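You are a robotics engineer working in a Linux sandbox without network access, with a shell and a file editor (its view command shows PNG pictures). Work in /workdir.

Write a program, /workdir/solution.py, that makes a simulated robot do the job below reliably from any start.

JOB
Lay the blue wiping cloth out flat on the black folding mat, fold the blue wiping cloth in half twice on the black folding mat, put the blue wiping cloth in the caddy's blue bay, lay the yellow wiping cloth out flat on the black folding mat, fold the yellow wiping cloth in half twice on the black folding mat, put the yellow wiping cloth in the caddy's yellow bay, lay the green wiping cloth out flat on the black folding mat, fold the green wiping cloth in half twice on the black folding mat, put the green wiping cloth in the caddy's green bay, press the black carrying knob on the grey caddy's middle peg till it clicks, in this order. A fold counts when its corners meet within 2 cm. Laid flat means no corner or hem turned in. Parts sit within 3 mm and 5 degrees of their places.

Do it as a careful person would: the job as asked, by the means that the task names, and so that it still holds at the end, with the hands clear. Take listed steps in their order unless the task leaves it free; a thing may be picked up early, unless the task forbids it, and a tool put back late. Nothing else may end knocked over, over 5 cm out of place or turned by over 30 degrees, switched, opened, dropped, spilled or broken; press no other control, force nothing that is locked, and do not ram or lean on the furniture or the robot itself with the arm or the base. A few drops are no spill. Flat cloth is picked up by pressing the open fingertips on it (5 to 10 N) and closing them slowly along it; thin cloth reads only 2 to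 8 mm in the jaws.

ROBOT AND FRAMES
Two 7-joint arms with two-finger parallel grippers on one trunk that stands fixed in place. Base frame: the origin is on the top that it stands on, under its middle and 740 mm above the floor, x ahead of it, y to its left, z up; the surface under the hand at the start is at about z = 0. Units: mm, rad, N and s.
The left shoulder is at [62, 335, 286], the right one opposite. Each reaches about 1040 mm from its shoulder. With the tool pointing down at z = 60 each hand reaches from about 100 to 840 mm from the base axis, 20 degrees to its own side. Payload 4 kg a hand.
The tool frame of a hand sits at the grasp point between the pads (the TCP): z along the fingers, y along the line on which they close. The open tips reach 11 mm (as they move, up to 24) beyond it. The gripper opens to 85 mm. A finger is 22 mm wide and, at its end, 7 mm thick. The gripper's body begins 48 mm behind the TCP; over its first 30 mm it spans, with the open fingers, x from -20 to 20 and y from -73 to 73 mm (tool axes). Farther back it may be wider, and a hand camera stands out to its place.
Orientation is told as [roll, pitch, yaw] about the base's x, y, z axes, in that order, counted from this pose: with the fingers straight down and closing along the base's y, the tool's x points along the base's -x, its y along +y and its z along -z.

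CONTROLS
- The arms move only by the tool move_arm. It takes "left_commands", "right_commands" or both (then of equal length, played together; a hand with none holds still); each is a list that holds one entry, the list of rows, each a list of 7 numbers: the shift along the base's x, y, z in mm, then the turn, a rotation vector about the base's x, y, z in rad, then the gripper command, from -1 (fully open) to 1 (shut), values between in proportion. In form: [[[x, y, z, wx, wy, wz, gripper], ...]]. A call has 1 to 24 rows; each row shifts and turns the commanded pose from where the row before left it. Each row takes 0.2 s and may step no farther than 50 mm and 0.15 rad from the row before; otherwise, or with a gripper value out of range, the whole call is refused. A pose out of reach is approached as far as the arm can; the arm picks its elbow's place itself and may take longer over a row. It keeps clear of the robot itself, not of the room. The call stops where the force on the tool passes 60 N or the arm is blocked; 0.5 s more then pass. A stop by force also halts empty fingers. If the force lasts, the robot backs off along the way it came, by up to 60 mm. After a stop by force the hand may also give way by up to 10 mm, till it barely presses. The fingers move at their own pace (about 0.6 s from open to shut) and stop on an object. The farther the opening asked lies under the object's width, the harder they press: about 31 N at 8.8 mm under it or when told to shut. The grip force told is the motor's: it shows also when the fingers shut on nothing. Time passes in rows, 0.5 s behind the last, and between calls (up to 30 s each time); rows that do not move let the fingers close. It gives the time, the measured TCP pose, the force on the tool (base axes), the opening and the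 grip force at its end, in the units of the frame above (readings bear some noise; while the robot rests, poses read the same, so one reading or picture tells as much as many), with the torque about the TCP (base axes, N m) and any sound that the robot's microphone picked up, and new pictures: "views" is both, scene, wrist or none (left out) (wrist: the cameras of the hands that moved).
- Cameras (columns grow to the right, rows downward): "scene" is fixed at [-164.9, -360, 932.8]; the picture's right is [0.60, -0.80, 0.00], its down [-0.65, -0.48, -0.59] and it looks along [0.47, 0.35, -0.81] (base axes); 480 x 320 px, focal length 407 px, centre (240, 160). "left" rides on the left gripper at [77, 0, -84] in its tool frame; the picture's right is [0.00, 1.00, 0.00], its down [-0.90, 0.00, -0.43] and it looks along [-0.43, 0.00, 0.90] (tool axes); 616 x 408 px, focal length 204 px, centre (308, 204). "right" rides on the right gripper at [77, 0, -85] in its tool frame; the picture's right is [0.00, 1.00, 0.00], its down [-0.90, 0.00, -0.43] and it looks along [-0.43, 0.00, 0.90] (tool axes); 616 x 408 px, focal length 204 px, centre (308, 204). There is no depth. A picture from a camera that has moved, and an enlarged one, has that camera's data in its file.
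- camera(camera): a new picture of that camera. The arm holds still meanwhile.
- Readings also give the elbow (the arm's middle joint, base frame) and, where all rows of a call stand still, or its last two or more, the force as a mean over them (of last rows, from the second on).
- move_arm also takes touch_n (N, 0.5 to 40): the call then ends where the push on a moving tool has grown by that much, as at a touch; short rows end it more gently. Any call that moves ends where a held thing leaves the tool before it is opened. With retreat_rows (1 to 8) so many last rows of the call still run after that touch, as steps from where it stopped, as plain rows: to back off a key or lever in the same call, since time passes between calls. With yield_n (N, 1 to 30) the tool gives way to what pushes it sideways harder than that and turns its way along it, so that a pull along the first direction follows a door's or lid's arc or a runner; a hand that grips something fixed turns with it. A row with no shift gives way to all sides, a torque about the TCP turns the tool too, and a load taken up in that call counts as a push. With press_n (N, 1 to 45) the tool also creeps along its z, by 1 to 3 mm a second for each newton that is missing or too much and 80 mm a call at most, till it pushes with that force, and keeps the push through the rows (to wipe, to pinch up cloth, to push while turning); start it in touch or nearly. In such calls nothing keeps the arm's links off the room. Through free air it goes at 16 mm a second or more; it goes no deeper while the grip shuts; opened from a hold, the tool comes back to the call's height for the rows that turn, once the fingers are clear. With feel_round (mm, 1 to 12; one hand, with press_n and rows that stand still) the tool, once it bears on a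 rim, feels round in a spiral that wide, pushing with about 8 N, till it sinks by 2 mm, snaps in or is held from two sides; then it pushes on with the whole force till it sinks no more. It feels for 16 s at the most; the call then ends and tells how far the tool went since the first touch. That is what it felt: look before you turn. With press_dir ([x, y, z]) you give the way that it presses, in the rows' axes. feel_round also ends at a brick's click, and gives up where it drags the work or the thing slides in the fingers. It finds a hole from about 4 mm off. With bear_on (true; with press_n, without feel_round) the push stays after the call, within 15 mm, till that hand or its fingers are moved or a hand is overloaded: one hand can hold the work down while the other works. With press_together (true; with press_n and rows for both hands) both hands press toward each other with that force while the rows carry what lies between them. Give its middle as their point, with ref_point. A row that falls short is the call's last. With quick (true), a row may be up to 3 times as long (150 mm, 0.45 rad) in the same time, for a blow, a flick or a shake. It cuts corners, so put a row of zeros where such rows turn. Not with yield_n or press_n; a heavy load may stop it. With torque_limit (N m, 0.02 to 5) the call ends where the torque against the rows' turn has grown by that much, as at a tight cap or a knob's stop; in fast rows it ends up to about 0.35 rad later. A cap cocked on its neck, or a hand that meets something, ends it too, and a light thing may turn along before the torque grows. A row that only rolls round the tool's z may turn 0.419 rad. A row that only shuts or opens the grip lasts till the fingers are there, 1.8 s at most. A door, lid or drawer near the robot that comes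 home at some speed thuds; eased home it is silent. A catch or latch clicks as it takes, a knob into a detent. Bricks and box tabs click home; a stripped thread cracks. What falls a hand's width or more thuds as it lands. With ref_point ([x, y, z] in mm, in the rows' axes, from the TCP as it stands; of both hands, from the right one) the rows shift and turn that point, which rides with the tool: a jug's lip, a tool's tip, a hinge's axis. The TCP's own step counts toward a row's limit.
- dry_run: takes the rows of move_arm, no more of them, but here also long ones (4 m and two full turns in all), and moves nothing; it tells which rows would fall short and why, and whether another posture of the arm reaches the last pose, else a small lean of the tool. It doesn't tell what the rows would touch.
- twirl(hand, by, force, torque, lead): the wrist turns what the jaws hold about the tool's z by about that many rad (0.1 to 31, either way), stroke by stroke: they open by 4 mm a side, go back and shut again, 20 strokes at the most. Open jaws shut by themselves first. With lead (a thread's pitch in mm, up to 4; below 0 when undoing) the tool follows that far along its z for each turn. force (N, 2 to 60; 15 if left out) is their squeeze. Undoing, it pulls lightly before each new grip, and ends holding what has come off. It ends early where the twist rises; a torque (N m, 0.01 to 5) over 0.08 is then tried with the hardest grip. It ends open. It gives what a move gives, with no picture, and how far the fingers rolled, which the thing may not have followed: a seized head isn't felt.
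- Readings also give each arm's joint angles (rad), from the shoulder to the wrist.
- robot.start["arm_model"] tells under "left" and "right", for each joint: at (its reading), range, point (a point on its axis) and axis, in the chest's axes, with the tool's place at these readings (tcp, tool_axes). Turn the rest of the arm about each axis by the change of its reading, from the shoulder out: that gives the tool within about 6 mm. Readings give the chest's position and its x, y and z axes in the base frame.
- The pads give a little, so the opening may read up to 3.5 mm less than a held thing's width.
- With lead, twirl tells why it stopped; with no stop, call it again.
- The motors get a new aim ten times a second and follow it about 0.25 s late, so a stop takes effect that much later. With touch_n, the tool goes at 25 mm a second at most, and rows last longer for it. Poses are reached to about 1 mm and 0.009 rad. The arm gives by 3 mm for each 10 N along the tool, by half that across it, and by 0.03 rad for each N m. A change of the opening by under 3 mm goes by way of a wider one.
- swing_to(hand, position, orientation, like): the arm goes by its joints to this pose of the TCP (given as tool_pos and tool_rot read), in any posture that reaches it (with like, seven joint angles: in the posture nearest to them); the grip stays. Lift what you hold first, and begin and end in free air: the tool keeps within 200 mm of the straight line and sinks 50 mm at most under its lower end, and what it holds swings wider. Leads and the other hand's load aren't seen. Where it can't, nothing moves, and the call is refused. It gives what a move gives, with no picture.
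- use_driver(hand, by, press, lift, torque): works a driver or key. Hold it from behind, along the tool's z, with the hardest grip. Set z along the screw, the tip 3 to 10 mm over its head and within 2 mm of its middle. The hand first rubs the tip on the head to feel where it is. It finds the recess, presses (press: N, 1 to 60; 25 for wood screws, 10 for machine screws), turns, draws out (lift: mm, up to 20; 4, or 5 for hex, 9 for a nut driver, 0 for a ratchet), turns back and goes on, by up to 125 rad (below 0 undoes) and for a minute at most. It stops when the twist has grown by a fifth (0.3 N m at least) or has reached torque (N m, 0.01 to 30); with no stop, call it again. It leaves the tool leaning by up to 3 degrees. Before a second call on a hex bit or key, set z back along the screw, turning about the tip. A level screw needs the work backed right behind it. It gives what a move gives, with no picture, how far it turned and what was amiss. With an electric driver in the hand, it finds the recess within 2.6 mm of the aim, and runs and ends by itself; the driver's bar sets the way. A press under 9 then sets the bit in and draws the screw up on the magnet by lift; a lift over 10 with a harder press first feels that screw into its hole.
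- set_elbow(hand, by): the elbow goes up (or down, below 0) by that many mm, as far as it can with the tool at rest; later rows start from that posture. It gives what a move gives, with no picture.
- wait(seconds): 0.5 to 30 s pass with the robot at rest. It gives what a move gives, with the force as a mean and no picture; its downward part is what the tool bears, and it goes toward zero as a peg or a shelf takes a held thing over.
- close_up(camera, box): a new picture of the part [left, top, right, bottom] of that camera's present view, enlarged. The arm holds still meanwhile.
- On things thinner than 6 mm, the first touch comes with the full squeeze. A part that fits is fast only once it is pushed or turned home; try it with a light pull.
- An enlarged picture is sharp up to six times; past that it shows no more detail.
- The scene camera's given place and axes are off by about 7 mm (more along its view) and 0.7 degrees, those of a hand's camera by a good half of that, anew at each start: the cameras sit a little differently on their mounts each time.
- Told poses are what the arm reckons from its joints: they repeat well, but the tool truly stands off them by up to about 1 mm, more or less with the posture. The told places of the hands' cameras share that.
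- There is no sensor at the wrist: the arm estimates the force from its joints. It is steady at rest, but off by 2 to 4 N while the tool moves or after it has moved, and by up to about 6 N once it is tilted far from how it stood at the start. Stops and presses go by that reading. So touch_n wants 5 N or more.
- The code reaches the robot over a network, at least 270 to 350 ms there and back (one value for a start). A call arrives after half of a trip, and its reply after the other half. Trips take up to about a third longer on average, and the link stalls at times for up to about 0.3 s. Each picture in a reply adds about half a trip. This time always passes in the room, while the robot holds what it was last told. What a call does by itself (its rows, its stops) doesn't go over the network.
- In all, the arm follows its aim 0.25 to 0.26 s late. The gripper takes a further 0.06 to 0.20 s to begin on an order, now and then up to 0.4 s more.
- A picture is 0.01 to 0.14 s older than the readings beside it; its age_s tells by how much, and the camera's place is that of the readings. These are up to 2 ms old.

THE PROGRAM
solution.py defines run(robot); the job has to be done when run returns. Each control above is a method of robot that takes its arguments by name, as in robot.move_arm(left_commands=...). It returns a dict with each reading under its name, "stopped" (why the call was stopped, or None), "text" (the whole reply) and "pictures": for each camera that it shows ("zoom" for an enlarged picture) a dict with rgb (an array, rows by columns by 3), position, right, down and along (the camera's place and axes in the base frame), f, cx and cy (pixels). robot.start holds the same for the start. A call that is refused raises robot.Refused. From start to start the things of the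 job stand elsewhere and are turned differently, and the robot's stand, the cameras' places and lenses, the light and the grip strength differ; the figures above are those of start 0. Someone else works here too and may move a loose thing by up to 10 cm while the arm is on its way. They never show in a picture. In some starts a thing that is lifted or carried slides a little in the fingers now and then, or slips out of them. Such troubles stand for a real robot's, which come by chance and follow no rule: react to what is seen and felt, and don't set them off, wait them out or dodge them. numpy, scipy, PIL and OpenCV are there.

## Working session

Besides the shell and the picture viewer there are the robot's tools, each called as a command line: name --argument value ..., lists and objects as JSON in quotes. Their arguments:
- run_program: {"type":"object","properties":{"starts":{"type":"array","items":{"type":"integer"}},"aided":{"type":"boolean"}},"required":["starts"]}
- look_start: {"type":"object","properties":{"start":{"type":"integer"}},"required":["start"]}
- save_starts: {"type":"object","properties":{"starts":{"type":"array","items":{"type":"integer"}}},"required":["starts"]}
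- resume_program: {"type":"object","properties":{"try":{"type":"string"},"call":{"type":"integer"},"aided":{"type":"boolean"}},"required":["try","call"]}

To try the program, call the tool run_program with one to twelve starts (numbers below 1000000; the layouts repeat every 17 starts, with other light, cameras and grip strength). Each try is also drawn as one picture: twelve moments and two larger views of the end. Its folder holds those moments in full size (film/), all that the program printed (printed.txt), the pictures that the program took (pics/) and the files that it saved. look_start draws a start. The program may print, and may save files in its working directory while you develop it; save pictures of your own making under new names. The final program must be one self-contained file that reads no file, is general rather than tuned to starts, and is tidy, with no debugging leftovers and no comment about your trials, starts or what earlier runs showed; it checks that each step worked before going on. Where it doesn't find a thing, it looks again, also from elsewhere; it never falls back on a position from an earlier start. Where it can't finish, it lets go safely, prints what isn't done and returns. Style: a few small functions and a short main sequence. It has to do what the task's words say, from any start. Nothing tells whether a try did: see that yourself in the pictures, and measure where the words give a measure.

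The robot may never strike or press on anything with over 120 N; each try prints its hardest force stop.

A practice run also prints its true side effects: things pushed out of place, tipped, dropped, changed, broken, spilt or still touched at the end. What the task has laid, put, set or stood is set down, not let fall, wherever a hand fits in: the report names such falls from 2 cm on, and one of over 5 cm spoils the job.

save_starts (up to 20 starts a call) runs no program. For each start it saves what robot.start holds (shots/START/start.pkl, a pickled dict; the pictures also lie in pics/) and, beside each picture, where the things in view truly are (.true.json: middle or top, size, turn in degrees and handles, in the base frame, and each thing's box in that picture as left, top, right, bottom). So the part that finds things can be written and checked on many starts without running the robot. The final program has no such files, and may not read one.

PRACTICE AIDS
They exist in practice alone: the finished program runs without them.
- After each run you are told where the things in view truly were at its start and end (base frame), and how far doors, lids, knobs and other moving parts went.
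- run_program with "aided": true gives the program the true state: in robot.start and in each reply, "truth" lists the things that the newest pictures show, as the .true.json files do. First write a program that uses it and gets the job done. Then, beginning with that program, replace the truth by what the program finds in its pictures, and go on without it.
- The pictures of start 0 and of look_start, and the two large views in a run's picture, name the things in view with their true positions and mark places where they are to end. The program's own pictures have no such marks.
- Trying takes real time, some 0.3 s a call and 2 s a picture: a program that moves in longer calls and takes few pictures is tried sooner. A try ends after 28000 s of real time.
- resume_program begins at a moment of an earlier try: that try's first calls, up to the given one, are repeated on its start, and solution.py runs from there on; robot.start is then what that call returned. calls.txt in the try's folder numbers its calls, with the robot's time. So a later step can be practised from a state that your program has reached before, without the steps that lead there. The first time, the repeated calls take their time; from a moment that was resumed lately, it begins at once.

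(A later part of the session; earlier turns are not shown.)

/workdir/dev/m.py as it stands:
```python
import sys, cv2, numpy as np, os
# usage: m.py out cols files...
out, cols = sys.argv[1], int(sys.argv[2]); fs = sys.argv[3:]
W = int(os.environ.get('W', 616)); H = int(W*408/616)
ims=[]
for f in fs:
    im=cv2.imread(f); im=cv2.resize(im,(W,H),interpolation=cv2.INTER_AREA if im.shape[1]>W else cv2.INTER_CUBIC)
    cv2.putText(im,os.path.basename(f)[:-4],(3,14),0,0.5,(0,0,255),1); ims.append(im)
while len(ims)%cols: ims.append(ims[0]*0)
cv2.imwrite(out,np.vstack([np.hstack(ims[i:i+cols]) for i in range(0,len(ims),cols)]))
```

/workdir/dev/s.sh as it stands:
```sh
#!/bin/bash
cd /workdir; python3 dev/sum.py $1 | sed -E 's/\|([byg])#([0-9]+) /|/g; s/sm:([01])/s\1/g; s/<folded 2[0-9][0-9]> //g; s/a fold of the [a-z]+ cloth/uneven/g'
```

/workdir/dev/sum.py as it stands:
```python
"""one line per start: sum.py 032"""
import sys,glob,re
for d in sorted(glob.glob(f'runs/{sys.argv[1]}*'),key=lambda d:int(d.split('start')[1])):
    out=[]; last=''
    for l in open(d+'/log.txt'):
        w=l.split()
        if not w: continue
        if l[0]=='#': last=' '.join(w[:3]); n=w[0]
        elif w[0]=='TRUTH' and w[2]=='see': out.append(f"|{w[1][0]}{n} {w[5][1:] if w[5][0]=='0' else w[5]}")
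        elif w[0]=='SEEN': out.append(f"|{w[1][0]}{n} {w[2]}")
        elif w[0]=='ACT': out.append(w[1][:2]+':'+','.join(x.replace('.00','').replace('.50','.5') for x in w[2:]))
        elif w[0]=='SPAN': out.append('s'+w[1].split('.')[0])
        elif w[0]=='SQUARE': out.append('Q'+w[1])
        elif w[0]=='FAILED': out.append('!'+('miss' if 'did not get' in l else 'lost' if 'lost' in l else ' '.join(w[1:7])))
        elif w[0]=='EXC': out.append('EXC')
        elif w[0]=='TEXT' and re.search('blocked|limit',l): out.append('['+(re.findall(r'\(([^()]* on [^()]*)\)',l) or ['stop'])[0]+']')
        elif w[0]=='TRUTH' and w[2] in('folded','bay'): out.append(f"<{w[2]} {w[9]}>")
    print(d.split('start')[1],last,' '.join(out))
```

run_program --starts '[6,7,8,14,23,28,31,38,42,46,49,44]' --aided true

```text
start 6: the program ran to its end; ended at 413 s after 155 calls; force stops 0; side effects: none; picture: runs/092_start6/film.png
truly, at the start (base frame, mm): blue wiping cloth middle [374.0, -57.0, 20.0], its own corners [[415.0, 31.0, 3.0], [406.0, -72.0, 3.0], [375.0, -175.0, 3.0], [318.0, -11.0, 22.0]], 32% lying open; black folding mat top [360.0, -95.0, 2.0], turned -90.0 degrees; caddy's blue bay top [278.0, 165.0, 4.0], turned -90.0 degrees; yellow wiping cloth middle [275.0, -389.0, 15.0], its own corners [[225.0, -398.0, 25.0], [237.0, -458.0, 1.0], [407.0, -368.0, 4.0], [226.0, -275.0, 5.0]], 43% lying open; caddy's yellow bay top [278.0, 330.0, 4.0], turned -90.0 degrees; green wiping cloth middle [492.0, -421.0, 14.0], its own corners [[391.0, -338.0, 1.0], [535.0, -395.0, 1.0], [592.0, -435.0, 1.0], [520.0, -530.0, 7.0]], 40% lying open; caddy's green bay top [443.0, 165.0, 4.0], turned -90.0 degrees; black carrying knob middle [474.0, 357.0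, 29.0], turned -14.0 degrees; grey caddy middle [360.0, 248.0, 27.0], turned -90.0 degrees; glove box middle [670.0, 140.0, 30.0], turned -93.0 degrees; hand paste tin middle [670.0, -260.0, 30.0], turned -90.0 degrees; hairnet box middle [670.0, -460.0, 35.0], turned -87.0 degrees; swab box middle [670.0, -70.0, 23.0], turned -91.0 degrees
truly, at the end (base frame, mm): blue wiping cloth middle [311.0, -131.0, 6.0], its own corners [[233.0, -137.0, 7.0], [235.0, -144.0, 3.0], [256.0, -45.0, 4.0], [259.0, -46.0, 3.0]], 33% lying open; black folding mat top [360.0, -95.0, 2.0], turned -90.0 degrees; caddy's blue bay top [278.0, 165.0, 4.0], turned -90.0 degrees; yellow wiping cloth middle [275.0, -389.0, 15.0], its own corners [[225.0, -398.0, 25.0], [237.0, -458.0, 1.0], [407.0, -368.0, 4.0], [226.0, -275.0, 5.0]], 43% lying open; caddy's yellow bay top [278.0, 330.0, 4.0], turned -90.0 degrees; green wiping cloth middle [492.0, -421.0, 14.0], its own corners [[391.0, -338.0, 1.0], [535.0, -395.0, 1.0], [592.0, -435.0, 1.0], [520.0, -530.0, 7.0]], 40% lying open; caddy's green bay top [443.0, 165.0, 4.0], turned -90.0 degrees; black carrying knob middle [474.0, 357.0, 29.0], turned -14.0 degrees; grey caddy middle [360.0, 248.0, 27.0], turned -90.0 degrees; glove box middle [670.0, 140.0, 30.0], turned -93.0 degrees; swab box middle [670.0, -70.0, 23.0], turned -91.0 degrees

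start 7: the program ran to its end; ended at 438 s after 167 calls; force stops 0; side effects: none; picture: runs/092_start7/film.png
truly, at the start (base frame, mm): blue wiping cloth middle [342.0, -68.0, 16.0], its own corners [[394.0, 14.0, 3.0], [400.0, -107.0, 4.0], [337.0, -195.0, 3.0], [310.0, -10.0, 3.0]], 41% lying open; black folding mat top [360.0, -95.0, 2.0], turned -90.0 degrees; caddy's blue bay top [278.0, 166.0, 4.0], turned -90.0 degrees; yellow wiping cloth middle [242.0, -366.0, 15.0], its own corners [[189.0, -378.0, 14.0], [237.0, -451.0, 1.0], [284.0, -270.0, 1.0], [160.0, -277.0, 1.0]], 39% lying open; caddy's yellow bay top [278.0, 331.0, 4.0], turned -90.0 degrees; green wiping cloth middle [507.0, -389.0, 16.0], its own corners [[386.0, -335.0, 3.0], [544.0, -330.0, 1.0], [587.0, -367.0, 1.0], [547.0, -503.0, 7.0]], 39% lying open; caddy's green bay top [443.0, 166.0, 4.0], turned -90.0 degrees; black carrying knob middle [475.0, 313.0, 29.0], turned -21.0 degrees; glove box middle [670.0, 140.0, 30.0], turned -93.0 degrees; swab box middle [670.0, -70.0, 23.0], turned -91.0 degrees; grey caddy middle [360.0, 248.0, 27.0], turned -90.0 degrees; hand paste tin middle [670.0, -260.0, 30.0], turned -90.0 degrees
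truly, at the end (base frame, mm): blue wiping cloth middle [351.0, -70.0, 3.0], its own corners [[479.0, 40.0, 9.0], [466.0, -202.0, 3.0], [221.0, -184.0, 3.0], [266.0, 43.0, 3.0]], 99% lying open; black folding mat top [360.0, -95.0, 2.0], turned -90.0 degrees; caddy's blue bay top [275.0, 172.0, 4.0], turned -91.0 degrees; yellow wiping cloth middle [242.0, -366.0, 15.0], its own corners [[189.0, -378.0, 14.0], [237.0, -451.0, 1.0], [284.0, -270.0, 1.0], [160.0, -277.0, 1.0]], 39% lying open; caddy's yellow bay top [278.0, 337.0, 4.0], turned -91.0 degrees; green wiping cloth middle [507.0, -389.0, 16.0], its own corners [[386.0, -335.0, 3.0], [544.0, -330.0, 1.0], [587.0, -367.0, 1.0], [547.0, -503.0, 7.0]], 39% lying open; caddy's green bay top [440.0, 169.0, 4.0], turned -91.0 degrees; black carrying knob middle [475.0, 316.0, 29.0], turned -22.0 degrees; grey caddy middle [359.0, 253.0, 27.0], turned -91.0 degrees; glove box middle [670.0, 140.0, 30.0], turned -93.0 degrees; swab box middle [670.0, -70.0, 23.0], turned -91.0 degrees

start 8: the program ran to its end; ended at 461 s after 181 calls; force stops 0; side effects: none; picture: runs/092_start8/film.png
truly, at the start (base frame, mm): blue wiping cloth middle [361.0, -55.0, 16.0], its own corners [[411.0, 36.0, 3.0], [421.0, -78.0, 3.0], [356.0, -182.0, 3.0], [312.0, -21.0, 3.0]], 44% lying open; black folding mat top [360.0, -95.0, 2.0], turned -90.0 degrees; caddy's blue bay top [278.0, 165.0, 4.0], turned -90.0 degrees; yellow wiping cloth middle [262.0, -342.0, 20.0], its own corners [[208.0, -341.0, 13.0], [224.0, -433.0, 9.0], [354.0, -282.0, 1.0], [231.0, -246.0, 1.0]], 35% lying open; green wiping cloth middle [489.0, -428.0, 15.0], its own corners [[395.0, -331.0, 2.0], [531.0, -386.0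, 1.0], [581.0, -450.0, 1.0], [477.0, -552.0, 5.0]], 41% lying open; caddy's green bay top [443.0, 165.0, 4.0], turned -90.0 degrees; black carrying knob middle [510.0, 385.0, 29.0], turned -56.0 degrees; glove box middle [670.0, 140.0, 30.0], turned -93.0 degrees; hand paste tin middle [670.0, -260.0, 30.0], turned -90.0 degrees; swab box middle [670.0, -70.0, 23.0], turned -91.0 degrees; hairnet box middle [670.0, -460.0, 35.0], turned -87.0 degrees; grey caddy middle [360.0, 248.0, 27.0], turned -90.0 degrees
truly, at the end (base frame, mm): blue wiping cloth middle [366.0, -87.0, 5.0], its own corners [[468.0, -45.0, 3.0], [474.0, -178.0, 3.0], [245.0, -198.0, 3.0], [249.0, -45.0, 3.0]], 76% lying open; black folding mat top [360.0, -95.0, 2.0], turned -90.0 degrees; caddy's blue bay top [278.0, 165.0, 4.0], turned -90.0 degrees; yellow wiping cloth middle [262.0, -342.0, 20.0], its own corners [[208.0, -341.0, 13.0], [224.0, -433.0, 9.0], [354.0, -282.0, 1.0], [231.0, -246.0, 1.0]], 35% lying open; caddy's yellow bay top [278.0, 330.0, 4.0], turned -90.0 degrees; green wiping cloth middle [489.0, -428.0, 15.0], its own corners [[395.0, -331.0, 2.0], [531.0, -386.0, 1.0], [581.0, -450.0, 1.0], [477.0, -552.0, 5.0]], 41% lying open; caddy's green bay top [443.0, 165.0, 4.0], turned -90.0 degrees; black carrying knob middle [510.0, 385.0, 29.0], turned -56.0 degrees; grey caddy middle [360.0, 248.0, 27.0], turned -90.0 degrees; glove box middle [670.0, 140.0, 30.0], turned -93.0 degrees; swab box middle [670.0, -70.0, 23.0], turned -91.0 degrees

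start 14: the program ran to its end; ended at 347 s after 120 calls; force stops 0; side effects: none; picture: runs/092_start14/film.png
truly, at the start (base frame, mm): blue wiping cloth middle [319.0, -78.0, 17.0], its own corners [[386.0, 1.0, 3.0], [354.0, -95.0, 3.0], [305.0, -214.0, 31.0], [276.0, -33.0, 3.0]], 40% lying open; black folding mat top [310.0, -95.0, 2.0], turned -90.0 degrees; yellow wiping cloth middle [195.0, -398.0, 15.0], its own corners [[142.0, -400.0, 20.0], [166.0, -466.0, 1.0], [321.0, -356.0, 1.0], [161.0, -288.0, 2.0]], 39% lying open; green wiping cloth middle [449.0, -397.0, 16.0], its own corners [[330.0, -329.0, 1.0], [484.0, -328.0, 1.0], [545.0, -393.0, 1.0], [457.0, -519.0, 7.0]], 41% lying open; caddy's green bay top [393.0, 165.0, 4.0], turned -90.0 degrees; black carrying knob middle [490.0, 304.0, 26.0], turned -108.0 degrees; hairnet box middle [620.0, -460.0, 35.0], turned -87.0 degrees; glove box middle [620.0, 140.0, 30.0], turned -93.0 degrees; hand paste tin middle [620.0, -260.0, 30.0], turned -90.0 degrees; grey caddy middle [310.0, 248.0, 27.0], turned -90.0 degrees; swab box middle [620.0, -70.0, 23.0], turned -91.0 degrees
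truly, at the end (base frame, mm): blue wiping cloth middle [297.0, -107.0, 5.0], its own corners [[246.0, -43.0, 9.0], [248.0, -41.0, 7.0], [235.0, -52.0, 3.0], [236.0, -56.0, 3.0]], 26% lying open; black folding mat top [310.0, -95.0, 2.0], turned -90.0 degrees; caddy's blue bay top [228.0, 165.0, 4.0], turned -90.0 degrees; yellow wiping cloth middle [195.0, -398.0, 15.0], its own corners [[142.0, -400.0, 20.0], [166.0, -466.0, 1.0], [321.0, -356.0, 1.0], [161.0, -288.0, 2.0]], 39% lying open; caddy's yellow bay top [228.0, 330.0, 4.0], turned -90.0 degrees; green wiping cloth middle [449.0, -397.0, 16.0], its own corners [[330.0, -329.0, 1.0], [484.0, -328.0, 1.0], [545.0, -393.0, 1.0], [457.0, -519.0, 7.0]], 41% lying open; caddy's green bay top [393.0, 165.0, 4.0], turned -90.0 degrees; black carrying knob middle [490.0, 304.0, 26.0], turned -108.0 degrees; grey caddy middle [310.0, 248.0, 27.0], turned -90.0 degrees; swab box middle [620.0, -70.0, 23.0], turned -91.0 degrees; hand paste tin middle [620.0, -260.0, 30.0], turned -90.0 degrees; glove box middle [620.0, 140.0, 30.0], turned -93.0 degrees
Stopped: a move was stopped: stopped in row 2 (left hand): the arm was blocked (upper arm on something outside); the commanded pose is now the measured one. Not done: folding and stowing the blue cloth, folding and stowing the yellow cloth, folding and stowing the green cloth, pressing the knob on.

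start 23: the program ran to its end; ended at 368 s after 136 calls; force stops 0; side effects: none; picture: runs/092_start23/film.png
truly, at the start (base frame, mm): blue wiping cloth middle [374.0, -57.0, 20.0], its own corners [[415.0, 31.0, 3.0], [406.0, -72.0, 3.0], [375.0, -175.0, 3.0], [318.0, -11.0, 22.0]], 32% lying open; black folding mat top [360.0, -95.0, 2.0], turned -90.0 degrees; caddy's blue bay top [278.0, 165.0, 4.0], turned -90.0 degrees; yellow wiping cloth middle [275.0, -389.0, 15.0], its own corners [[225.0, -398.0, 25.0], [237.0, -458.0, 1.0], [407.0, -368.0, 4.0], [226.0, -275.0, 5.0]], 43% lying open; caddy's yellow bay top [278.0, 330.0, 4.0], turned -90.0 degrees; green wiping cloth middle [492.0, -421.0, 14.0], its own corners [[391.0, -338.0, 1.0], [535.0, -395.0, 1.0], [592.0, -435.0, 1.0], [520.0, -530.0, 7.0]], 40% lying open; caddy's green bay top [443.0, 165.0, 4.0], turned -90.0 degrees; black carrying knob middle [474.0, 357.0, 29.0], turned -14.0 degrees; grey caddy middle [360.0, 248.0, 27.0], turned -90.0 degrees; glove box middle [670.0, 140.0, 30.0], turned -93.0 degrees; swab box middle [670.0, -70.0, 23.0], turned -91.0 degrees; hand paste tin middle [670.0, -260.0, 30.0], turned -90.0 degrees; hairnet box middle [670.0, -460.0, 35.0], turned -87.0 degrees
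truly, at the end (base frame, mm): blue wiping cloth middle [303.0, -98.0, 6.0], its own corners [[243.0, -46.0, 3.0], [255.0, -37.0, 11.0], [255.0, -29.0, 7.0], [241.0, -49.0, 3.0]], 27% lying open; black folding mat top [360.0, -95.0, 2.0], turned -90.0 degrees; caddy's blue bay top [278.0, 165.0, 4.0], turned -90.0 degrees; yellow wiping cloth middle [275.0, -389.0, 15.0], its own corners [[225.0, -398.0, 25.0], [237.0, -458.0, 1.0], [407.0, -368.0, 4.0], [226.0, -275.0, 5.0]], 43% lying open; caddy's yellow bay top [278.0, 330.0, 4.0], turned -90.0 degrees; green wiping cloth middle [492.0, -421.0, 14.0], its own corners [[391.0, -338.0, 1.0], [535.0, -395.0, 1.0], [592.0, -435.0, 1.0], [520.0, -530.0, 7.0]], 40% lying open; caddy's green bay top [443.0, 165.0, 4.0], turned -90.0 degrees; black carrying knob middle [474.0, 357.0, 29.0], turned -14.0 degrees; grey caddy middle [360.0, 248.0, 27.0], turned -90.0 degrees; swab box middle [670.0, -70.0, 23.0], turned -91.0 degrees; glove box middle [670.0, 140.0, 30.0], turned -93.0 degrees; hand paste tin middle [670.0, -260.0, 30.0], turned -90.0 degrees
Stopped: a move was stopped: stopped in row 2 (left hand): the arm was blocked (upper arm on something outside); the commanded pose is now the measured one. Not done: folding and stowing the blue cloth, folding and stowing the yellow cloth, folding and stowing the green cloth, pressing the knob on.

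start 28: the program ran to its end; ended at 345 s after 125 calls; force stops 0; side effects: none; picture: runs/092_start28/film.png
truly, at the start (base frame, mm): blue wiping cloth middle [344.0, -61.0, 17.0], its own corners [[392.0, 33.0, 3.0], [395.0, -99.0, 4.0], [367.0, -183.0, 7.0], [296.0, -14.0, 3.0]], 40% lying open; black folding mat top [360.0, -95.0, 2.0], turned -90.0 degrees; caddy's blue bay top [278.0, 165.0, 4.0], turned -90.0 degrees; yellow wiping cloth middle [272.0, -370.0, 14.0], its own corners [[187.0, -371.0, 1.0], [208.0, -444.0, 1.0], [371.0, -325.0, 1.0], [228.0, -249.0, 5.0]], 46% lying open; caddy's yellow bay top [278.0, 330.0, 4.0], turned -90.0 degrees; green wiping cloth middle [501.0, -436.0, 15.0], its own corners [[388.0, -363.0, 1.0], [531.0, -388.0, 1.0], [592.0, -434.0, 1.0], [510.0, -556.0, 7.0]], 39% lying open; caddy's green bay top [443.0, 165.0, 4.0], turned -90.0 degrees; black carrying knob middle [423.0, 280.0, 29.0], turned -14.0 degrees; glove box middle [670.0, 140.0, 30.0], turned -93.0 degrees; grey caddy middle [360.0, 248.0, 27.0], turned -90.0 degrees; swab box middle [670.0, -70.0, 23.0], turned -91.0 degrees; hand paste tin middle [670.0, -260.0, 30.0], turned -90.0 degrees; hairnet box middle [670.0, -460.0, 35.0], turned -87.0 degrees
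truly, at the end (base frame, mm): blue wiping cloth middle [308.0, -101.0, 5.0], its own corners [[244.0, -52.0, 4.0], [246.0, -56.0, 3.0], [268.0, -27.0, 12.0], [268.0, -26.0, 11.0]], 28% lying open; black folding mat top [360.0, -95.0, 2.0], turned -90.0 degrees; caddy's blue bay top [278.0, 165.0, 4.0], turned -90.0 degrees; yellow wiping cloth middle [272.0, -370.0, 14.0], its own corners [[187.0, -371.0, 1.0], [208.0, -444.0, 1.0], [371.0, -325.0, 1.0], [228.0, -249.0, 5.0]], 46% lying open; caddy's yellow bay top [278.0, 330.0, 4.0], turned -90.0 degrees; green wiping cloth middle [501.0, -436.0, 15.0], its own corners [[388.0, -363.0, 1.0], [531.0, -388.0, 1.0], [592.0, -434.0, 1.0], [510.0, -556.0, 7.0]], 39% lying open; caddy's green bay top [443.0, 165.0, 4.0], turned -90.0 degrees; black carrying knob middle [423.0, 280.0, 29.0], turned -14.0 degrees; grey caddy middle [360.0, 248.0, 27.0], turned -90.0 degrees; swab box middle [670.0, -70.0, 23.0], turned -91.0 degrees; glove box middle [670.0, 140.0, 30.0], turned -93.0 degrees; hand paste tin middle [670.0, -260.0, 30.0], turned -90.0 degrees
Stopped: a move was stopped: stopped in row 2 (left hand): the arm was blocked (upper arm on something outside); the commanded pose is now the measured one. Not done: folding and stowing the blue cloth, folding and stowing the yellow cloth, folding and stowing the green cloth, pressing the knob on.

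start 31: the program ran to its end; ended at 402 s after 136 calls; force stops 0; side effects: none; picture: runs/092_start31/film.png
truly, at the start (base frame, mm): blue wiping cloth middle [319.0, -78.0, 17.0], its own corners [[386.0, 1.0, 3.0], [354.0, -95.0, 3.0], [305.0, -214.0, 31.0], [276.0, -33.0, 3.0]], 40% lying open; black folding mat top [310.0, -95.0, 2.0], turned -90.0 degrees; caddy's blue bay top [228.0, 165.0, 4.0], turned -90.0 degrees; yellow wiping cloth middle [195.0, -398.0, 15.0], its own corners [[142.0, -400.0, 20.0], [166.0, -466.0, 1.0], [321.0, -356.0, 1.0], [161.0, -288.0, 2.0]], 39% lying open; caddy's yellow bay top [228.0, 330.0, 4.0], turned -90.0 degrees; green wiping cloth middle [449.0, -397.0, 16.0], its own corners [[330.0, -329.0, 1.0], [484.0, -328.0, 1.0], [545.0, -393.0, 1.0], [457.0, -519.0, 7.0]], 41% lying open; caddy's green bay top [393.0, 165.0, 4.0], turned -90.0 degrees; black carrying knob middle [490.0, 304.0, 26.0], turned -108.0 degrees; swab box middle [620.0, -70.0, 23.0], turned -91.0 degrees; glove box middle [620.0, 140.0, 30.0], turned -93.0 degrees; hairnet box middle [620.0, -460.0, 35.0], turned -87.0 degrees; hand paste tin middle [620.0, -260.0, 30.0], turned -90.0 degrees; grey caddy middle [310.0, 248.0, 27.0], turned -90.0 degrees
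truly, at the end (base frame, mm): blue wiping cloth middle [308.0, -128.0, 6.0], its own corners [[268.0, -44.0, 11.0], [269.0, -40.0, 6.0], [227.0, -118.0, 8.0], [230.0, -120.0, 7.0]], 32% lying open; black folding mat top [310.0, -95.0, 2.0], turned -90.0 degrees; yellow wiping cloth middle [195.0, -398.0, 15.0], its own corners [[142.0, -400.0, 20.0], [166.0, -466.0, 1.0], [321.0, -356.0, 1.0], [161.0, -288.0, 2.0]], 39% lying open; green wiping cloth middle [449.0, -397.0, 16.0], its own corners [[330.0, -329.0, 1.0], [484.0, -328.0, 1.0], [545.0, -393.0, 1.0], [457.0, -519.0, 7.0]], 41% lying open; caddy's green bay top [393.0, 165.0, 4.0], turned -90.0 degrees; black carrying knob middle [490.0, 304.0, 26.0], turned -108.0 degrees; grey caddy middle [310.0, 248.0, 27.0], turned -90.0 degrees; glove box middle [620.0, 140.0, 30.0], turned -93.0 degrees; swab box middle [620.0, -70.0, 23.0], turned -91.0 degrees

start 38: the program ran to its end; ended at 337 s after 119 calls; force stops 0; side effects: none; picture: runs/092_start38/film.png
truly, at the start (base frame, mm): blue wiping cloth middle [321.0, -76.0, 17.0], its own corners [[392.0, 8.0, 3.0], [364.0, -102.0, 3.0], [343.0, -204.0, 13.0], [273.0, -27.0, 3.0]], 40% lying open; black folding mat top [360.0, -95.0, 2.0], turned -90.0 degrees; caddy's blue bay top [278.0, 165.0, 4.0], turned -90.0 degrees; yellow wiping cloth middle [217.0, -337.0, 19.0], its own corners [[188.0, -364.0, 1.0], [214.0, -433.0, 18.0], [307.0, -278.0, 1.0], [160.0, -270.0, 3.0]], 32% lying open; caddy's yellow bay top [278.0, 330.0, 4.0], turned -90.0 degrees; green wiping cloth middle [513.0, -357.0, 15.0], its own corners [[385.0, -339.0, 1.0], [531.0, -296.0, 1.0], [593.0, -326.0, 1.0], [586.0, -456.0, 8.0]], 40%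 lying open; caddy's green bay top [443.0, 165.0, 4.0], turned -90.0 degrees; black carrying knob middle [472.0, 371.0, 29.0], turned -171.0 degrees; hand paste tin middle [670.0, -260.0, 30.0], turned -90.0 degrees; hairnet box middle [670.0, -460.0, 35.0], turned -87.0 degrees; grey caddy middle [360.0, 248.0, 27.0], turned -90.0 degrees; glove box middle [670.0, 140.0, 30.0], turned -93.0 degrees; swab box middle [670.0, -70.0, 23.0], turned -91.0 degrees
truly, at the end (base frame, mm): blue wiping cloth middle [307.0, -109.0, 5.0], its own corners [[244.0, -49.0, 10.0], [246.0, -51.0, 4.0], [264.0, -56.0, 10.0], [267.0, -46.0, 12.0]], 27% lying open; black folding mat top [360.0, -95.0, 2.0], turned -90.0 degrees; caddy's blue bay top [278.0, 165.0, 4.0], turned -90.0 degrees; yellow wiping cloth middle [217.0, -337.0, 19.0], its own corners [[188.0, -364.0, 1.0], [214.0, -433.0, 18.0], [307.0, -278.0, 1.0], [160.0, -270.0, 3.0]], 32% lying open; caddy's yellow bay top [278.0, 330.0, 4.0], turned -90.0 degrees; green wiping cloth middle [513.0, -357.0, 15.0], its own corners [[385.0, -339.0, 1.0], [531.0, -296.0, 1.0], [593.0, -326.0, 1.0], [586.0, -456.0, 8.0]], 40% lying open; caddy's green bay top [443.0, 165.0, 4.0], turned -90.0 degrees; black carrying knob middle [472.0, 371.0, 29.0], turned -171.0 degrees; grey caddy middle [360.0, 248.0, 27.0], turned -90.0 degrees; swab box middle [670.0, -70.0, 23.0], turned -91.0 degrees; hand paste tin middle [670.0, -260.0, 30.0], turned -90.0 degrees; glove box middle [670.0, 140.0, 30.0], turned -93.0 degrees
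Stopped: a move was stopped: stopped in row 1 (left hand): the arm was blocked (upper arm on something outside); the commanded pose is now the measured one. Not done: folding and stowing the blue cloth, folding and stowing the yellow cloth, folding and stowing the green cloth, pressing the knob on.

start 42: the program ran to its end; ended at 375 s after 142 calls; force stops 0; side effects: none; picture: runs/092_start42/film.png
truly, at the start (base frame, mm): blue wiping cloth middle [361.0, -55.0, 16.0], its own corners [[411.0, 36.0, 3.0], [421.0, -78.0, 3.0], [356.0, -182.0, 3.0], [312.0, -21.0, 3.0]], 44% lying open; black folding mat top [360.0, -95.0, 2.0], turned -90.0 degrees; caddy's blue bay top [278.0, 165.0, 4.0], turned -90.0 degrees; yellow wiping cloth middle [262.0, -342.0, 20.0], its own corners [[208.0, -341.0, 13.0], [224.0, -433.0, 9.0], [354.0, -282.0, 1.0], [231.0, -246.0, 1.0]], 35% lying open; caddy's yellow bay top [278.0, 330.0, 4.0], turned -90.0 degrees; green wiping cloth middle [489.0, -428.0, 15.0], its own corners [[395.0, -331.0, 2.0], [531.0, -386.0, 1.0], [581.0, -450.0, 1.0], [477.0, -552.0, 5.0]], 41% lying open; caddy's green bay top [443.0, 165.0, 4.0], turned -90.0 degrees; black carrying knob middle [510.0, 385.0, 29.0], turned -56.0 degrees; grey caddy middle [360.0, 248.0, 27.0], turned -90.0 degrees; hand paste tin middle [670.0, -260.0, 30.0], turned -90.0 degrees; hairnet box middle [670.0, -460.0, 35.0], turned -87.0 degrees; glove box middle [670.0, 140.0, 30.0], turned -93.0 degrees; swab box middle [670.0, -70.0, 23.0], turned -91.0 degrees
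truly, at the end (base frame, mm): blue wiping cloth middle [295.0, -105.0, 7.0], its own corners [[230.0, -59.0, 14.0], [233.0, -54.0, 3.0], [241.0, -41.0, 4.0], [249.0, -42.0, 4.0]], 26% lying open; black folding mat top [360.0, -95.0, 2.0], turned -90.0 degrees; caddy's blue bay top [278.0, 165.0, 4.0], turned -90.0 degrees; yellow wiping cloth middle [263.0, -340.0, 19.0], its own corners [[209.0, -339.0, 11.0], [228.0, -435.0, 10.0], [362.0, -283.0, 1.0], [231.0, -246.0, 1.0]], 35% lying open; caddy's yellow bay top [278.0, 330.0, 4.0], turned -90.0 degrees; green wiping cloth middle [489.0, -428.0, 15.0], its own corners [[395.0, -331.0, 2.0], [531.0, -386.0, 1.0], [581.0, -450.0, 1.0], [477.0, -552.0, 5.0]], 41% lying open; caddy's green bay top [443.0, 165.0, 4.0], turned -90.0 degrees; black carrying knob middle [510.0, 385.0, 29.0], turned -56.0 degrees; grey caddy middle [360.0, 248.0, 27.0], turned -90.0 degrees; swab box middle [670.0, -70.0, 23.0], turned -91.0 degrees; glove box middle [670.0, 140.0, 30.0], turned -93.0 degrees; hand paste tin middle [670.0, -260.0, 30.0], turned -90.0 degrees
Stopped: a move was stopped: stopped in row 2 (left hand): the arm was blocked (upper arm on something outside); the commanded pose is now the measured one. Not done: folding and stowing the blue cloth, folding and stowing the yellow cloth, folding and stowing the green cloth, pressing the knob on.

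start 46: the program ran to its end; ended at 515 s after 187 calls; force stops 0; side effects: none; picture: runs/092_start46/film.png
truly, at the start (base frame, mm): blue wiping cloth middle [322.0, -119.0, 16.0], its own corners [[384.0, -26.0, 3.0], [365.0, -140.0, 3.0], [355.0, -238.0, 11.0], [269.0, -97.0, 3.0]], 41% lying open; black folding mat top [360.0, -95.0, 2.0], turned -90.0 degrees; caddy's blue bay top [278.0, 165.0, 4.0], turned -90.0 degrees; yellow wiping cloth middle [283.0, -373.0, 12.0], its own corners [[241.0, -398.0, 8.0], [246.0, -473.0, 1.0], [379.0, -304.0, 1.0], [217.0, -260.0, 4.0]], 47% lying open; caddy's yellow bay top [278.0, 330.0, 4.0], turned -90.0 degrees; green wiping cloth middle [507.0, -407.0, 16.0], its own corners [[395.0, -330.0, 1.0], [545.0, -373.0, 1.0], [611.0, -416.0, 1.0], [503.0, -520.0, 6.0]], 39% lying open; caddy's green bay top [443.0, 165.0, 4.0], turned -90.0 degrees; black carrying knob middle [417.0, 306.0, 29.0], turned 75.0 degrees; glove box middle [670.0, 140.0, 30.0], turned -93.0 degrees; swab box middle [670.0, -70.0, 23.0], turned -91.0 degrees; hand paste tin middle [670.0, -260.0, 30.0], turned -90.0 degrees; grey caddy middle [360.0, 248.0, 27.0], turned -90.0 degrees; hairnet box middle [670.0, -460.0, 35.0], turned -87.0 degrees
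truly, at the end (base frame, mm): blue wiping cloth middle [332.0, -87.0, 3.0], its own corners [[278.0, -206.0, 12.0], [276.0, 39.0, 3.0], [275.0, 36.0, 3.0], [275.0, -211.0, 9.0]], 51% lying open; black folding mat top [360.0, -95.0, 2.0], turned -90.0 degrees; yellow wiping cloth middle [283.0, -373.0, 12.0], its own corners [[241.0, -398.0, 8.0], [246.0, -473.0, 1.0], [379.0, -304.0, 1.0], [217.0, -260.0, 4.0]], 47% lying open; caddy's yellow bay top [278.0, 330.0, 4.0], turned -90.0 degrees; green wiping cloth middle [507.0, -407.0, 16.0], its own corners [[395.0, -330.0, 1.0], [545.0, -373.0, 1.0], [611.0, -416.0, 1.0], [503.0, -520.0, 6.0]], 39% lying open; caddy's green bay top [443.0, 165.0, 4.0], turned -90.0 degrees; black carrying knob middle [417.0, 306.0, 29.0], turned 75.0 degrees; hand paste tin middle [670.0, -260.0, 30.0], turned -90.0 degrees; hairnet box middle [670.0, -460.0, 35.0], turned -87.0 degrees; swab box middle [670.0, -70.0, 23.0], turned -91.0 degrees; glove box middle [670.0, 140.0, 30.0], turned -93.0 degrees
Stopped: the fingers did not get the fold. Not done: folding and stowing the blue cloth, folding and stowing the yellow cloth, folding and stowing the green cloth, pressing the knob on.

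start 49: the program ran to its end; ended at 437 s after 167 calls; force stops 0; side effects: none; picture: runs/092_start49/film.png
truly, at the start (base frame, mm): blue wiping cloth middle [356.0, -57.0, 18.0], its own corners [[413.0, 34.0, 3.0], [431.0, -84.0, 3.0], [382.0, -93.0, 12.0], [320.0, -31.0, 3.0]], 34% lying open; black folding mat top [360.0, -95.0, 2.0], turned -90.0 degrees; caddy's blue bay top [278.0, 165.0, 4.0], turned -90.0 degrees; yellow wiping cloth middle [276.0, -395.0, 16.0], its own corners [[226.0, -404.0, 10.0], [245.0, -495.0, 7.0], [409.0, -354.0, 2.0], [220.0, -290.0, 1.0]], 45% lying open; caddy's yellow bay top [278.0, 330.0, 4.0], turned -90.0 degrees; green wiping cloth middle [484.0, -408.0, 18.0], its own corners [[420.0, -322.0, 20.0], [528.0, -356.0, 1.0], [576.0, -426.0, 1.0], [499.0, -522.0, 6.0]], 34% lying open; caddy's green bay top [443.0, 165.0, 4.0], turned -90.0 degrees; black carrying knob middle [409.0, 321.0, 29.0], turned 124.0 degrees; hairnet box middle [670.0, -460.0, 35.0], turned -87.0 degrees; grey caddy middle [360.0, 248.0, 27.0], turned -90.0 degrees; hand paste tin middle [670.0, -260.0, 30.0], turned -90.0 degrees; glove box middle [670.0, 140.0, 30.0], turned -93.0 degrees
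truly, at the end (base frame, mm): blue wiping cloth middle [355.0, -84.0, 4.0], its own corners [[479.0, -210.0, 3.0], [469.0, 34.0, 3.0], [227.0, 34.0, 9.0], [239.0, -200.0, 3.0]], 95% lying open; black folding mat top [360.0, -95.0, 2.0], turned -90.0 degrees; caddy's blue bay top [278.0, 165.0, 4.0], turned -90.0 degrees; yellow wiping cloth middle [276.0, -395.0, 16.0], its own corners [[226.0, -404.0, 10.0], [245.0, -495.0, 7.0], [409.0, -354.0, 2.0], [220.0, -290.0, 1.0]], 45% lying open; caddy's yellow bay top [278.0, 330.0, 4.0], turned -90.0 degrees; green wiping cloth middle [484.0, -408.0, 18.0], its own corners [[420.0, -322.0, 20.0], [528.0, -356.0, 1.0], [576.0, -426.0, 1.0], [499.0, -522.0, 6.0]], 34% lying open; caddy's green bay top [443.0, 165.0, 4.0], turned -90.0 degrees; black carrying knob middle [409.0, 321.0, 29.0], turned 124.0 degrees; grey caddy middle [360.0, 248.0, 27.0], turned -90.0 degrees; glove box middle [670.0, 140.0, 30.0], turned -93.0 degrees; swab box middle [670.0, -70.0, 23.0], turned -91.0 degrees

start 44: the program ran to its end; ended at 378 s after 129 calls; force stops 0; side effects: none; picture: runs/092_start44/film.png
truly, at the start (base frame, mm): blue wiping cloth middle [326.0, -63.0, 16.0], its own corners [[389.0, 8.0, 3.0], [378.0, -103.0, 3.0], [307.0, -188.0, 3.0], [291.0, -23.0, 5.0]], 41% lying open; black folding mat top [360.0, -95.0, 2.0], turned -90.0 degrees; caddy's blue bay top [278.0, 165.0, 4.0], turned -90.0 degrees; yellow wiping cloth middle [253.0, -357.0, 15.0], its own corners [[184.0, -376.0, 25.0], [223.0, -452.0, 1.0], [373.0, -290.0, 2.0], [204.0, -260.0, 1.0]], 42% lying open; caddy's yellow bay top [278.0, 330.0, 4.0], turned -90.0 degrees; green wiping cloth middle [505.0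, -365.0, 17.0], its own corners [[393.0, -302.0, 1.0], [545.0, -318.0, 1.0], [592.0, -353.0, 1.0], [546.0, -483.0, 1.0]], 39% lying open; caddy's green bay top [443.0, 165.0, 4.0], turned -90.0 degrees; black carrying knob middle [480.0, 354.0, 29.0], turned 91.0 degrees; hairnet box middle [670.0, -460.0, 35.0], turned -87.0 degrees; grey caddy middle [360.0, 248.0, 27.0], turned -90.0 degrees; hand paste tin middle [670.0, -260.0, 30.0], turned -90.0 degrees; glove box middle [670.0, 140.0, 30.0], turned -93.0 degrees; swab box middle [670.0, -70.0, 23.0], turned -91.0 degrees
truly, at the end (base frame, mm): blue wiping cloth middle [309.0, -103.0, 6.0], its own corners [[245.0, -54.0, 3.0], [279.0, -44.0, 21.0], [270.0, -28.0, 7.0], [242.0, -53.0, 3.0]], 28% lying open; black folding mat top [360.0, -95.0, 2.0], turned -90.0 degrees; caddy's blue bay top [278.0, 165.0, 4.0], turned -90.0 degrees; yellow wiping cloth middle [253.0, -357.0, 15.0], its own corners [[184.0, -376.0, 25.0], [223.0, -452.0, 1.0], [373.0, -290.0, 2.0], [204.0, -260.0, 1.0]], 42% lying open; caddy's yellow bay top [278.0, 330.0, 4.0], turned -90.0 degrees; green wiping cloth middle [505.0, -365.0, 17.0], its own corners [[393.0, -302.0, 1.0], [545.0, -318.0, 1.0], [592.0, -353.0, 1.0], [546.0, -483.0, 1.0]], 39% lying open; caddy's green bay top [443.0, 165.0, 4.0], turned -90.0 degrees; black carrying knob middle [480.0, 354.0, 29.0], turned 91.0 degrees; grey caddy middle [360.0, 248.0, 27.0], turned -90.0 degrees; swab box middle [670.0, -70.0, 23.0], turned -91.0 degrees; glove box middle [670.0, 140.0, 30.0], turned -93.0 degrees; hand paste tin middle [670.0, -260.0, 30.0], turned -90.0 degrees
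Stopped: a move was stopped: stopped in row 2 (left hand): the arm was blocked (upper arm on something outside); the commanded pose is now the measured one. Not done: folding and stowing the blue cloth, folding and stowing the yellow cloth, folding and stowing the green cloth, pressing the knob on.
```

```bash
cd /workdir; for d in runs/092*; do grep -h "RES " $d/log.txt | sed "s/^ *RES/${d#*start}/" | cut -c1-150; done; grep -h -B2 "leant" runs/092_start{14,38}/log.txt | cut -c1-160 | head -14; dev/s.sh 092 | cut -c1-260
```

```text
14 slide 9 8 [297,-108,5]
14 b 45 [127,129] 0.96 sp 8 g 1.60 [-3,-2] FAIL a move was stopped: stopped in row 5 (left hand): the arm was blocked; the commanded pose is now the m
23 slide 15 14 [303,-102,5]
23 a 45 [131,131] 0.94 sp 14 g 1.60 [-6,-4] FAIL a move was stopped: stopped in row 5 (left hand): the arm was blocked; the commanded pose is now the 
28 slide 14 14 [303,-108,5]
28 b 45 [129,131] 0.96 sp 14 g 0.80 [-6,-4] FAIL a hand lost its hold or was stopped on the way
28 a 30 [129,130] 0.96 sp 22 g 1.60 [-2,0] FAIL a move was stopped: stopped in row 5 (left hand): the arm was blocked; the commanded pose is now the m
31 slide 9 10 [302,-115,5]
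31 a 30 [127,127] 0.96 sp 10 g 0.30 [0,0] FAIL nip
31 a 30 [129,126] 0.96 sp 10 g 1.80 [-4,-2] c 2.40 [-2,-11] 32 up 153 dn 74 go 89 pat 89 [8,-18] top 22
38 slide 13 13 [305,-111,5]
38 a 45 [129,127] 0.96 sp 13 g 2.10 [4,2] FAIL a move was stopped: stopped in row 5 (left hand): the arm was blocked; the commanded pose is now the me
42 slide 13 14 [298,-105,5]
42 b 45 [127,127] 0.96 sp 14 g 2.50 [2,0] FAIL a move was stopped: stopped in row 5 (left hand): the arm was blocked (upper arm on something outside);
44 slide 25 26 [306,-108,5]
44 b 45 [129,130] 0.96 sp 26 g 2.00 [-4,-2] FAIL a move was stopped: stopped in row 5 (left hand): the arm was blocked (upper arm on something outside
6 slide 9 10 [306,-114,5]
6 b 30 [128,129] 0.96 sp 10 g 0.00 [0,0] FAIL nip
6 b 45 [128,129] 0.97 sp 9 g 0.80 [1,0] c 2.00 [14,11] 29 up 148 dn 95 go 101 pat 101 [11,-21] top 26
#114 [560] t=333.8 move_  r=[345,-90,88] y-1.6 F[0,0,-1] o=1.6/28.0 e[379,-324]
#115 [567] t=337.1 move_  l=[313,22,113] y0.1 F[1,1,-1] o=60.0/0.0 e[301,376]
   TEXT the left upper arm leant on something, up to 39 N
--
#119 [584] t=344.8 move_ p l=[314,23,130] y0.1 F[1,2,-2] o=60.0/0.1 e[278,374]
#120 [585] t=346.8 move_ p l=[310,24,130] y0.1 F[1,1,-1] o=60.0/0.1 e[276,376]
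   TEXT the left upper arm leant on something, up to 77 N
--
#114 [528] t=326.3 move_  r=[363,-89,88] y-1.7 F[0,0,-1] o=1.6/30.9 e[380,-330]
#115 [534] t=328.7 move_  l=[322,30,110] y0.1 F[1,-1,0] o=60.0/0.0 e[309,388]
   TEXT the left upper arm leant on something, up to 43 N
   TEXT stopped in row 5 (left hand): the arm was blocked; the commanded pose is now the measured one
#116 [536] t=329.7 move_  r=[362,-89,90] y-1.7 F[0,0,-1] o=1.6/31.2 e[380,-330]
   TEXT the left upper arm leant on something, up to 12 N
6 #155 [744] t=411.9 |.32 li: s211 |.59 li: s133 |.96 Q3 s0 |.95 Q4 s1 |.96 Q4 s0 |.96 Q4 fo:2 <folded 246>
7 #167 [641] t=437.1 |.41 li: s211 |.88 Q4 s0 |.92 Q4 s1 |.97 Q3 to:1,22,0 |.97 Q3 s1 |.98 Q3 li: s204 |.93 Q3 li: s196 |.97 Q4 s1 |.98 Q4 s0 |.99 Q3 un:1,11,0 |.98 Q3 s1 |.97 Q3 sp:6,0.03 |.99 Q3 to:1,18,0 |.99
8 #181 [906] t=460.3 |.44 li: s138 |.74 li: s148 |.79 Q3 li: s156 |.78 li: s150 |.78 Q1 li: s160 |.79 li: s162 |.76 Q1 li: s165 |.78 Q2 li: s157 |.78 Q2 li: s162 |.76 li: s124 |.76
14 #120 [585] t=346.8 |.40 li: s138 |.88 li: s200 |.98 Q4 s0 |1.00 Q4 fo:2 [stop] [upper arm on something outside]
23 #136 [601] t=367.5 |.32 li: s213 |.76 li: s190 |.92 Q3 s1 |.98 Q4 s0 |.97 Q4 s1 |.98 Q4 fo:2 [stop] [upper arm on something outside]
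28 #125 [617] t=345.0 |.40 li: s195 |.83 Q2 li: s196 |.90 Q4 s1 |.99 Q4 fo:2 [stop] [upper arm on something outside]
31 #136 [639] t=400.8 |.40 li: s143 |.73 li: s201 |.96 Q4 s0 |1.00 Q4 fo:2 <folded 247>
38 #119 [552] t=337.2 |.40 li: s172 |.71 li: s198 |.95 Q4 s0 |.97 Q4 fo:2 [stop] [upper arm on something outside]
42 #142 [597] t=374.4 |.44 li: s133 |.68 li: s189 |.94 Q2 s0 |.99 Q3 un:2,8,0 |.99 Q3 s0 |.99 Q3 to:2,11,0 |.99 Q4 fo:2 [upper arm on something outside] [upper arm on something outside]
44 #129 [628] t=377.7 |.41 li: s207 |.64 li: s197 |.90 Q3 li: s185 |.96 Q3 to:3,12,1 |.97 Q4 fo:2 [upper arm on something outside] [upper arm on something outside]
46 #187 [819] t=515.2 |.41 li: s264 |.39 li: s155 |.64 li: s151 |.73 li: s194 |.93 Q3 s1 |.99 Q3 un:1,12,0 |.96 Q3 s1 |1.00 Q3 to:1,12,0 |1.00 Q3 s1 |1.00 Q3 li: s209 |.95 Q4 s1 |.98 Q4 fo:2 <folded 250>
49 #167 [671] t=436.1 |.34 li: s264 |.26 li: s158 |.34 li: s207 |.96 Q3 s0 |.97 Q3 un:0,12,0 |.96 Q3 s0 |.97 Q3 to:0,14,0 |.97 Q3 s0 |.97 Q3 li: s200 |.96 Q2 s1 |.94 Q3 to:1,-5,0 |.94 Q3 s1 |.95
```

```bash
cd /workdir && for s in 31 6; do grep -h "TRUTH blue \(corner\|in\|clamp\)\|CLAMP\|CORNER" runs/092_start$s/log.txt | tail -5 | cut -c1-120; done; tail -22 runs/092_start46/log.txt | cut -c1-170; grep -h "PAIR\|TRUTH blue see" runs/092_start8/log.txt | sed -n 7,14p | cut -c1-130; ls runs/092_start8/*see.jpg | sed -n 4,6p > /tmp/l; ls runs/092_start46/*fold.jpg >> /tmp/l;  ls runs/092_start49/*see.jpg | tail -2 >> /tmp/l; ls runs/092_start7/*see.jpg | tail -2 >> /tmp/l; W=400 python3 dev/m.py v/a.png 4 $(cat /tmp/l)
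```

```text
   CORNER [231,-65] [238,-60]
   TRUTH blue corner [[233,-65,11],[234,-61,9],[230,-62,8],[233,-63,6]] open 0.26 top 75 spread 4 c [293,-116,12] t 362
   TRUTH blue in [[224,-76,23],[225,-70,21],[230,-62,8],[234,-63,7]] open 0.26 top 76 spread 16 c [292,-117,13] t 367
   CLAMP 2.40 [263,-84]
   TRUTH blue clamp [[231,-78,32],[230,-72,30],[232,-56,8],[235,-58,7]] open 0.27 top 32 spread 22 c [291,-114,6] t 375
   CORNER [220,-78] [240,-64]
   TRUTH blue corner [[218,-77,7],[219,-83,3],[230,-66,6],[230,-67,5]] open 0.26 top 75 spread 20 c [289,-120,12] t 373
   TRUTH blue in [[212,-85,9],[213,-90,3],[222,-79,10],[228,-80,15]] open 0.27 top 75 spread 18 c [286,-123,13] t 378
   CLAMP 2.00 [267,-94]
   TRUTH blue clamp [[212,-84,7],[213,-90,3],[221,-82,30],[227,-80,22]] open 0.27 top 32 spread 17 c [287,-122,7] t 386
#176 [762] t=466.0 close blue_fold 
   FOLDED [127,253] 0.98 0.04 [340,-87] 52.24
   TRUTH blue folded [[285,-207,13],[274,36,3],[273,34,3],[284,-214,9]] open 0.52 top 14 spread 250 c [336,-87,3] t 466
#177 [763] t=469.0 move_  r=[420,-398,225] y-2.3 F[-2,-1,0] o=44.0/0.0 e[155,-351]
#178 [769] t=478.3 swing  l=[407,-186,174] y1.6 F[-1,1,0] o=44.0/0.0 e[223,57]
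#179 [770] t=479.9 move_  l=[414,-185,112] y1.6 F[-1,1,0] o=30.0/0.0 e[303,48]
#180 [777] t=486.1 move_  l=[401,-186,34] y1.6 F[-2,0,0] o=0.0/16.6 e[307,37]
   GRIP 0.00
   TRUTH blue grip [[285,-207,13],[274,36,3],[273,34,3],[284,-214,9]] open 0.52 top 14 spread 250 c [336,-87,3] t 486
#181 [782] t=489.5 move_  l=[400,-187,132] y1.6 F[-1,0,1] o=30.0/0.0 e[296,53]
#182 [791] t=495.7 move_  l=[395,-187,32] y1.6 F[0,0,0] o=0.0/16.3 e[304,35]
   GRIP 0.00
   TRUTH blue grip [[284,-206,13],[274,36,3],[273,34,3],[283,-213,9]] open 0.52 top 14 spread 249 c [335,-87,3] t 495
#183 [794] t=498.3 move_  l=[396,-186,132] y1.6 F[0,1,0] o=30.5/0.2 e[292,56]
#184 [802] t=504.1 move_  l=[390,-187,31] y1.6 F[-1,0,0] o=0.0/17.0 e[302,35]
   GRIP 0.00
   TRUTH blue grip [[279,-204,13],[274,37,3],[274,35,3],[278,-210,9]] open 0.52 top 13 spread 247 c [333,-86,3] t 504
#185 [805] t=506.8 move_  l=[390,-187,131] y1.6 F[0,2,-2] o=30.5/0.1 e[289,53]
#186 [815] t=512.6 move_  l=[385,-187,30] y1.6 F[0,1,0] o=0.0/17.1 e[299,35]
   GRIP 0.00
   TRUTH blue grip [[272,-202,13],[276,39,3],[275,36,3],[271,-208,9]] open 0.51 top 13 spread 247 c [330,-86,3] t 512
#187 [819] t=515.2 move_  l=[386,-187,130] y1.6 F[-1,2,0] o=30.5/0.2 e[287,54]
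   TRUTH blue see [[474,-28,3],[468,-175,14],[238,-183,3],[246,-34,6]] open 0.78 top 20 spread 282 c [355,-75,4] t 206
   PAIR 0.26 0.59 [459,-157] [460,-3] 154.06 154
   TRUTH blue see [[468,-34,3],[480,-176,17],[245,-191,3],[251,-30,3]] open 0.78 top 24 spread 272 c [367,-80,5] t 240
   PAIR 0.25 0.31 [268,-10] [262,-172] 161.85 179
   TRUTH blue see [[456,1,3],[466,-147,13],[241,-182,3],[235,-32,4]] open 0.79 top 28 spread 282 c [344,-57,4] t 276
   PAIR 0.30 0.65 [454,-139] [442,23] 162.58 179
   TRUTH blue see [[482,-35,3],[489,-167,3],[265,-214,3],[260,-40,3]] open 0.76 top 19 spread 281 c [376,-88,5] t 311
   PAIR 0.29 0.32 [275,-27] [282,-193] 166.17 179
```

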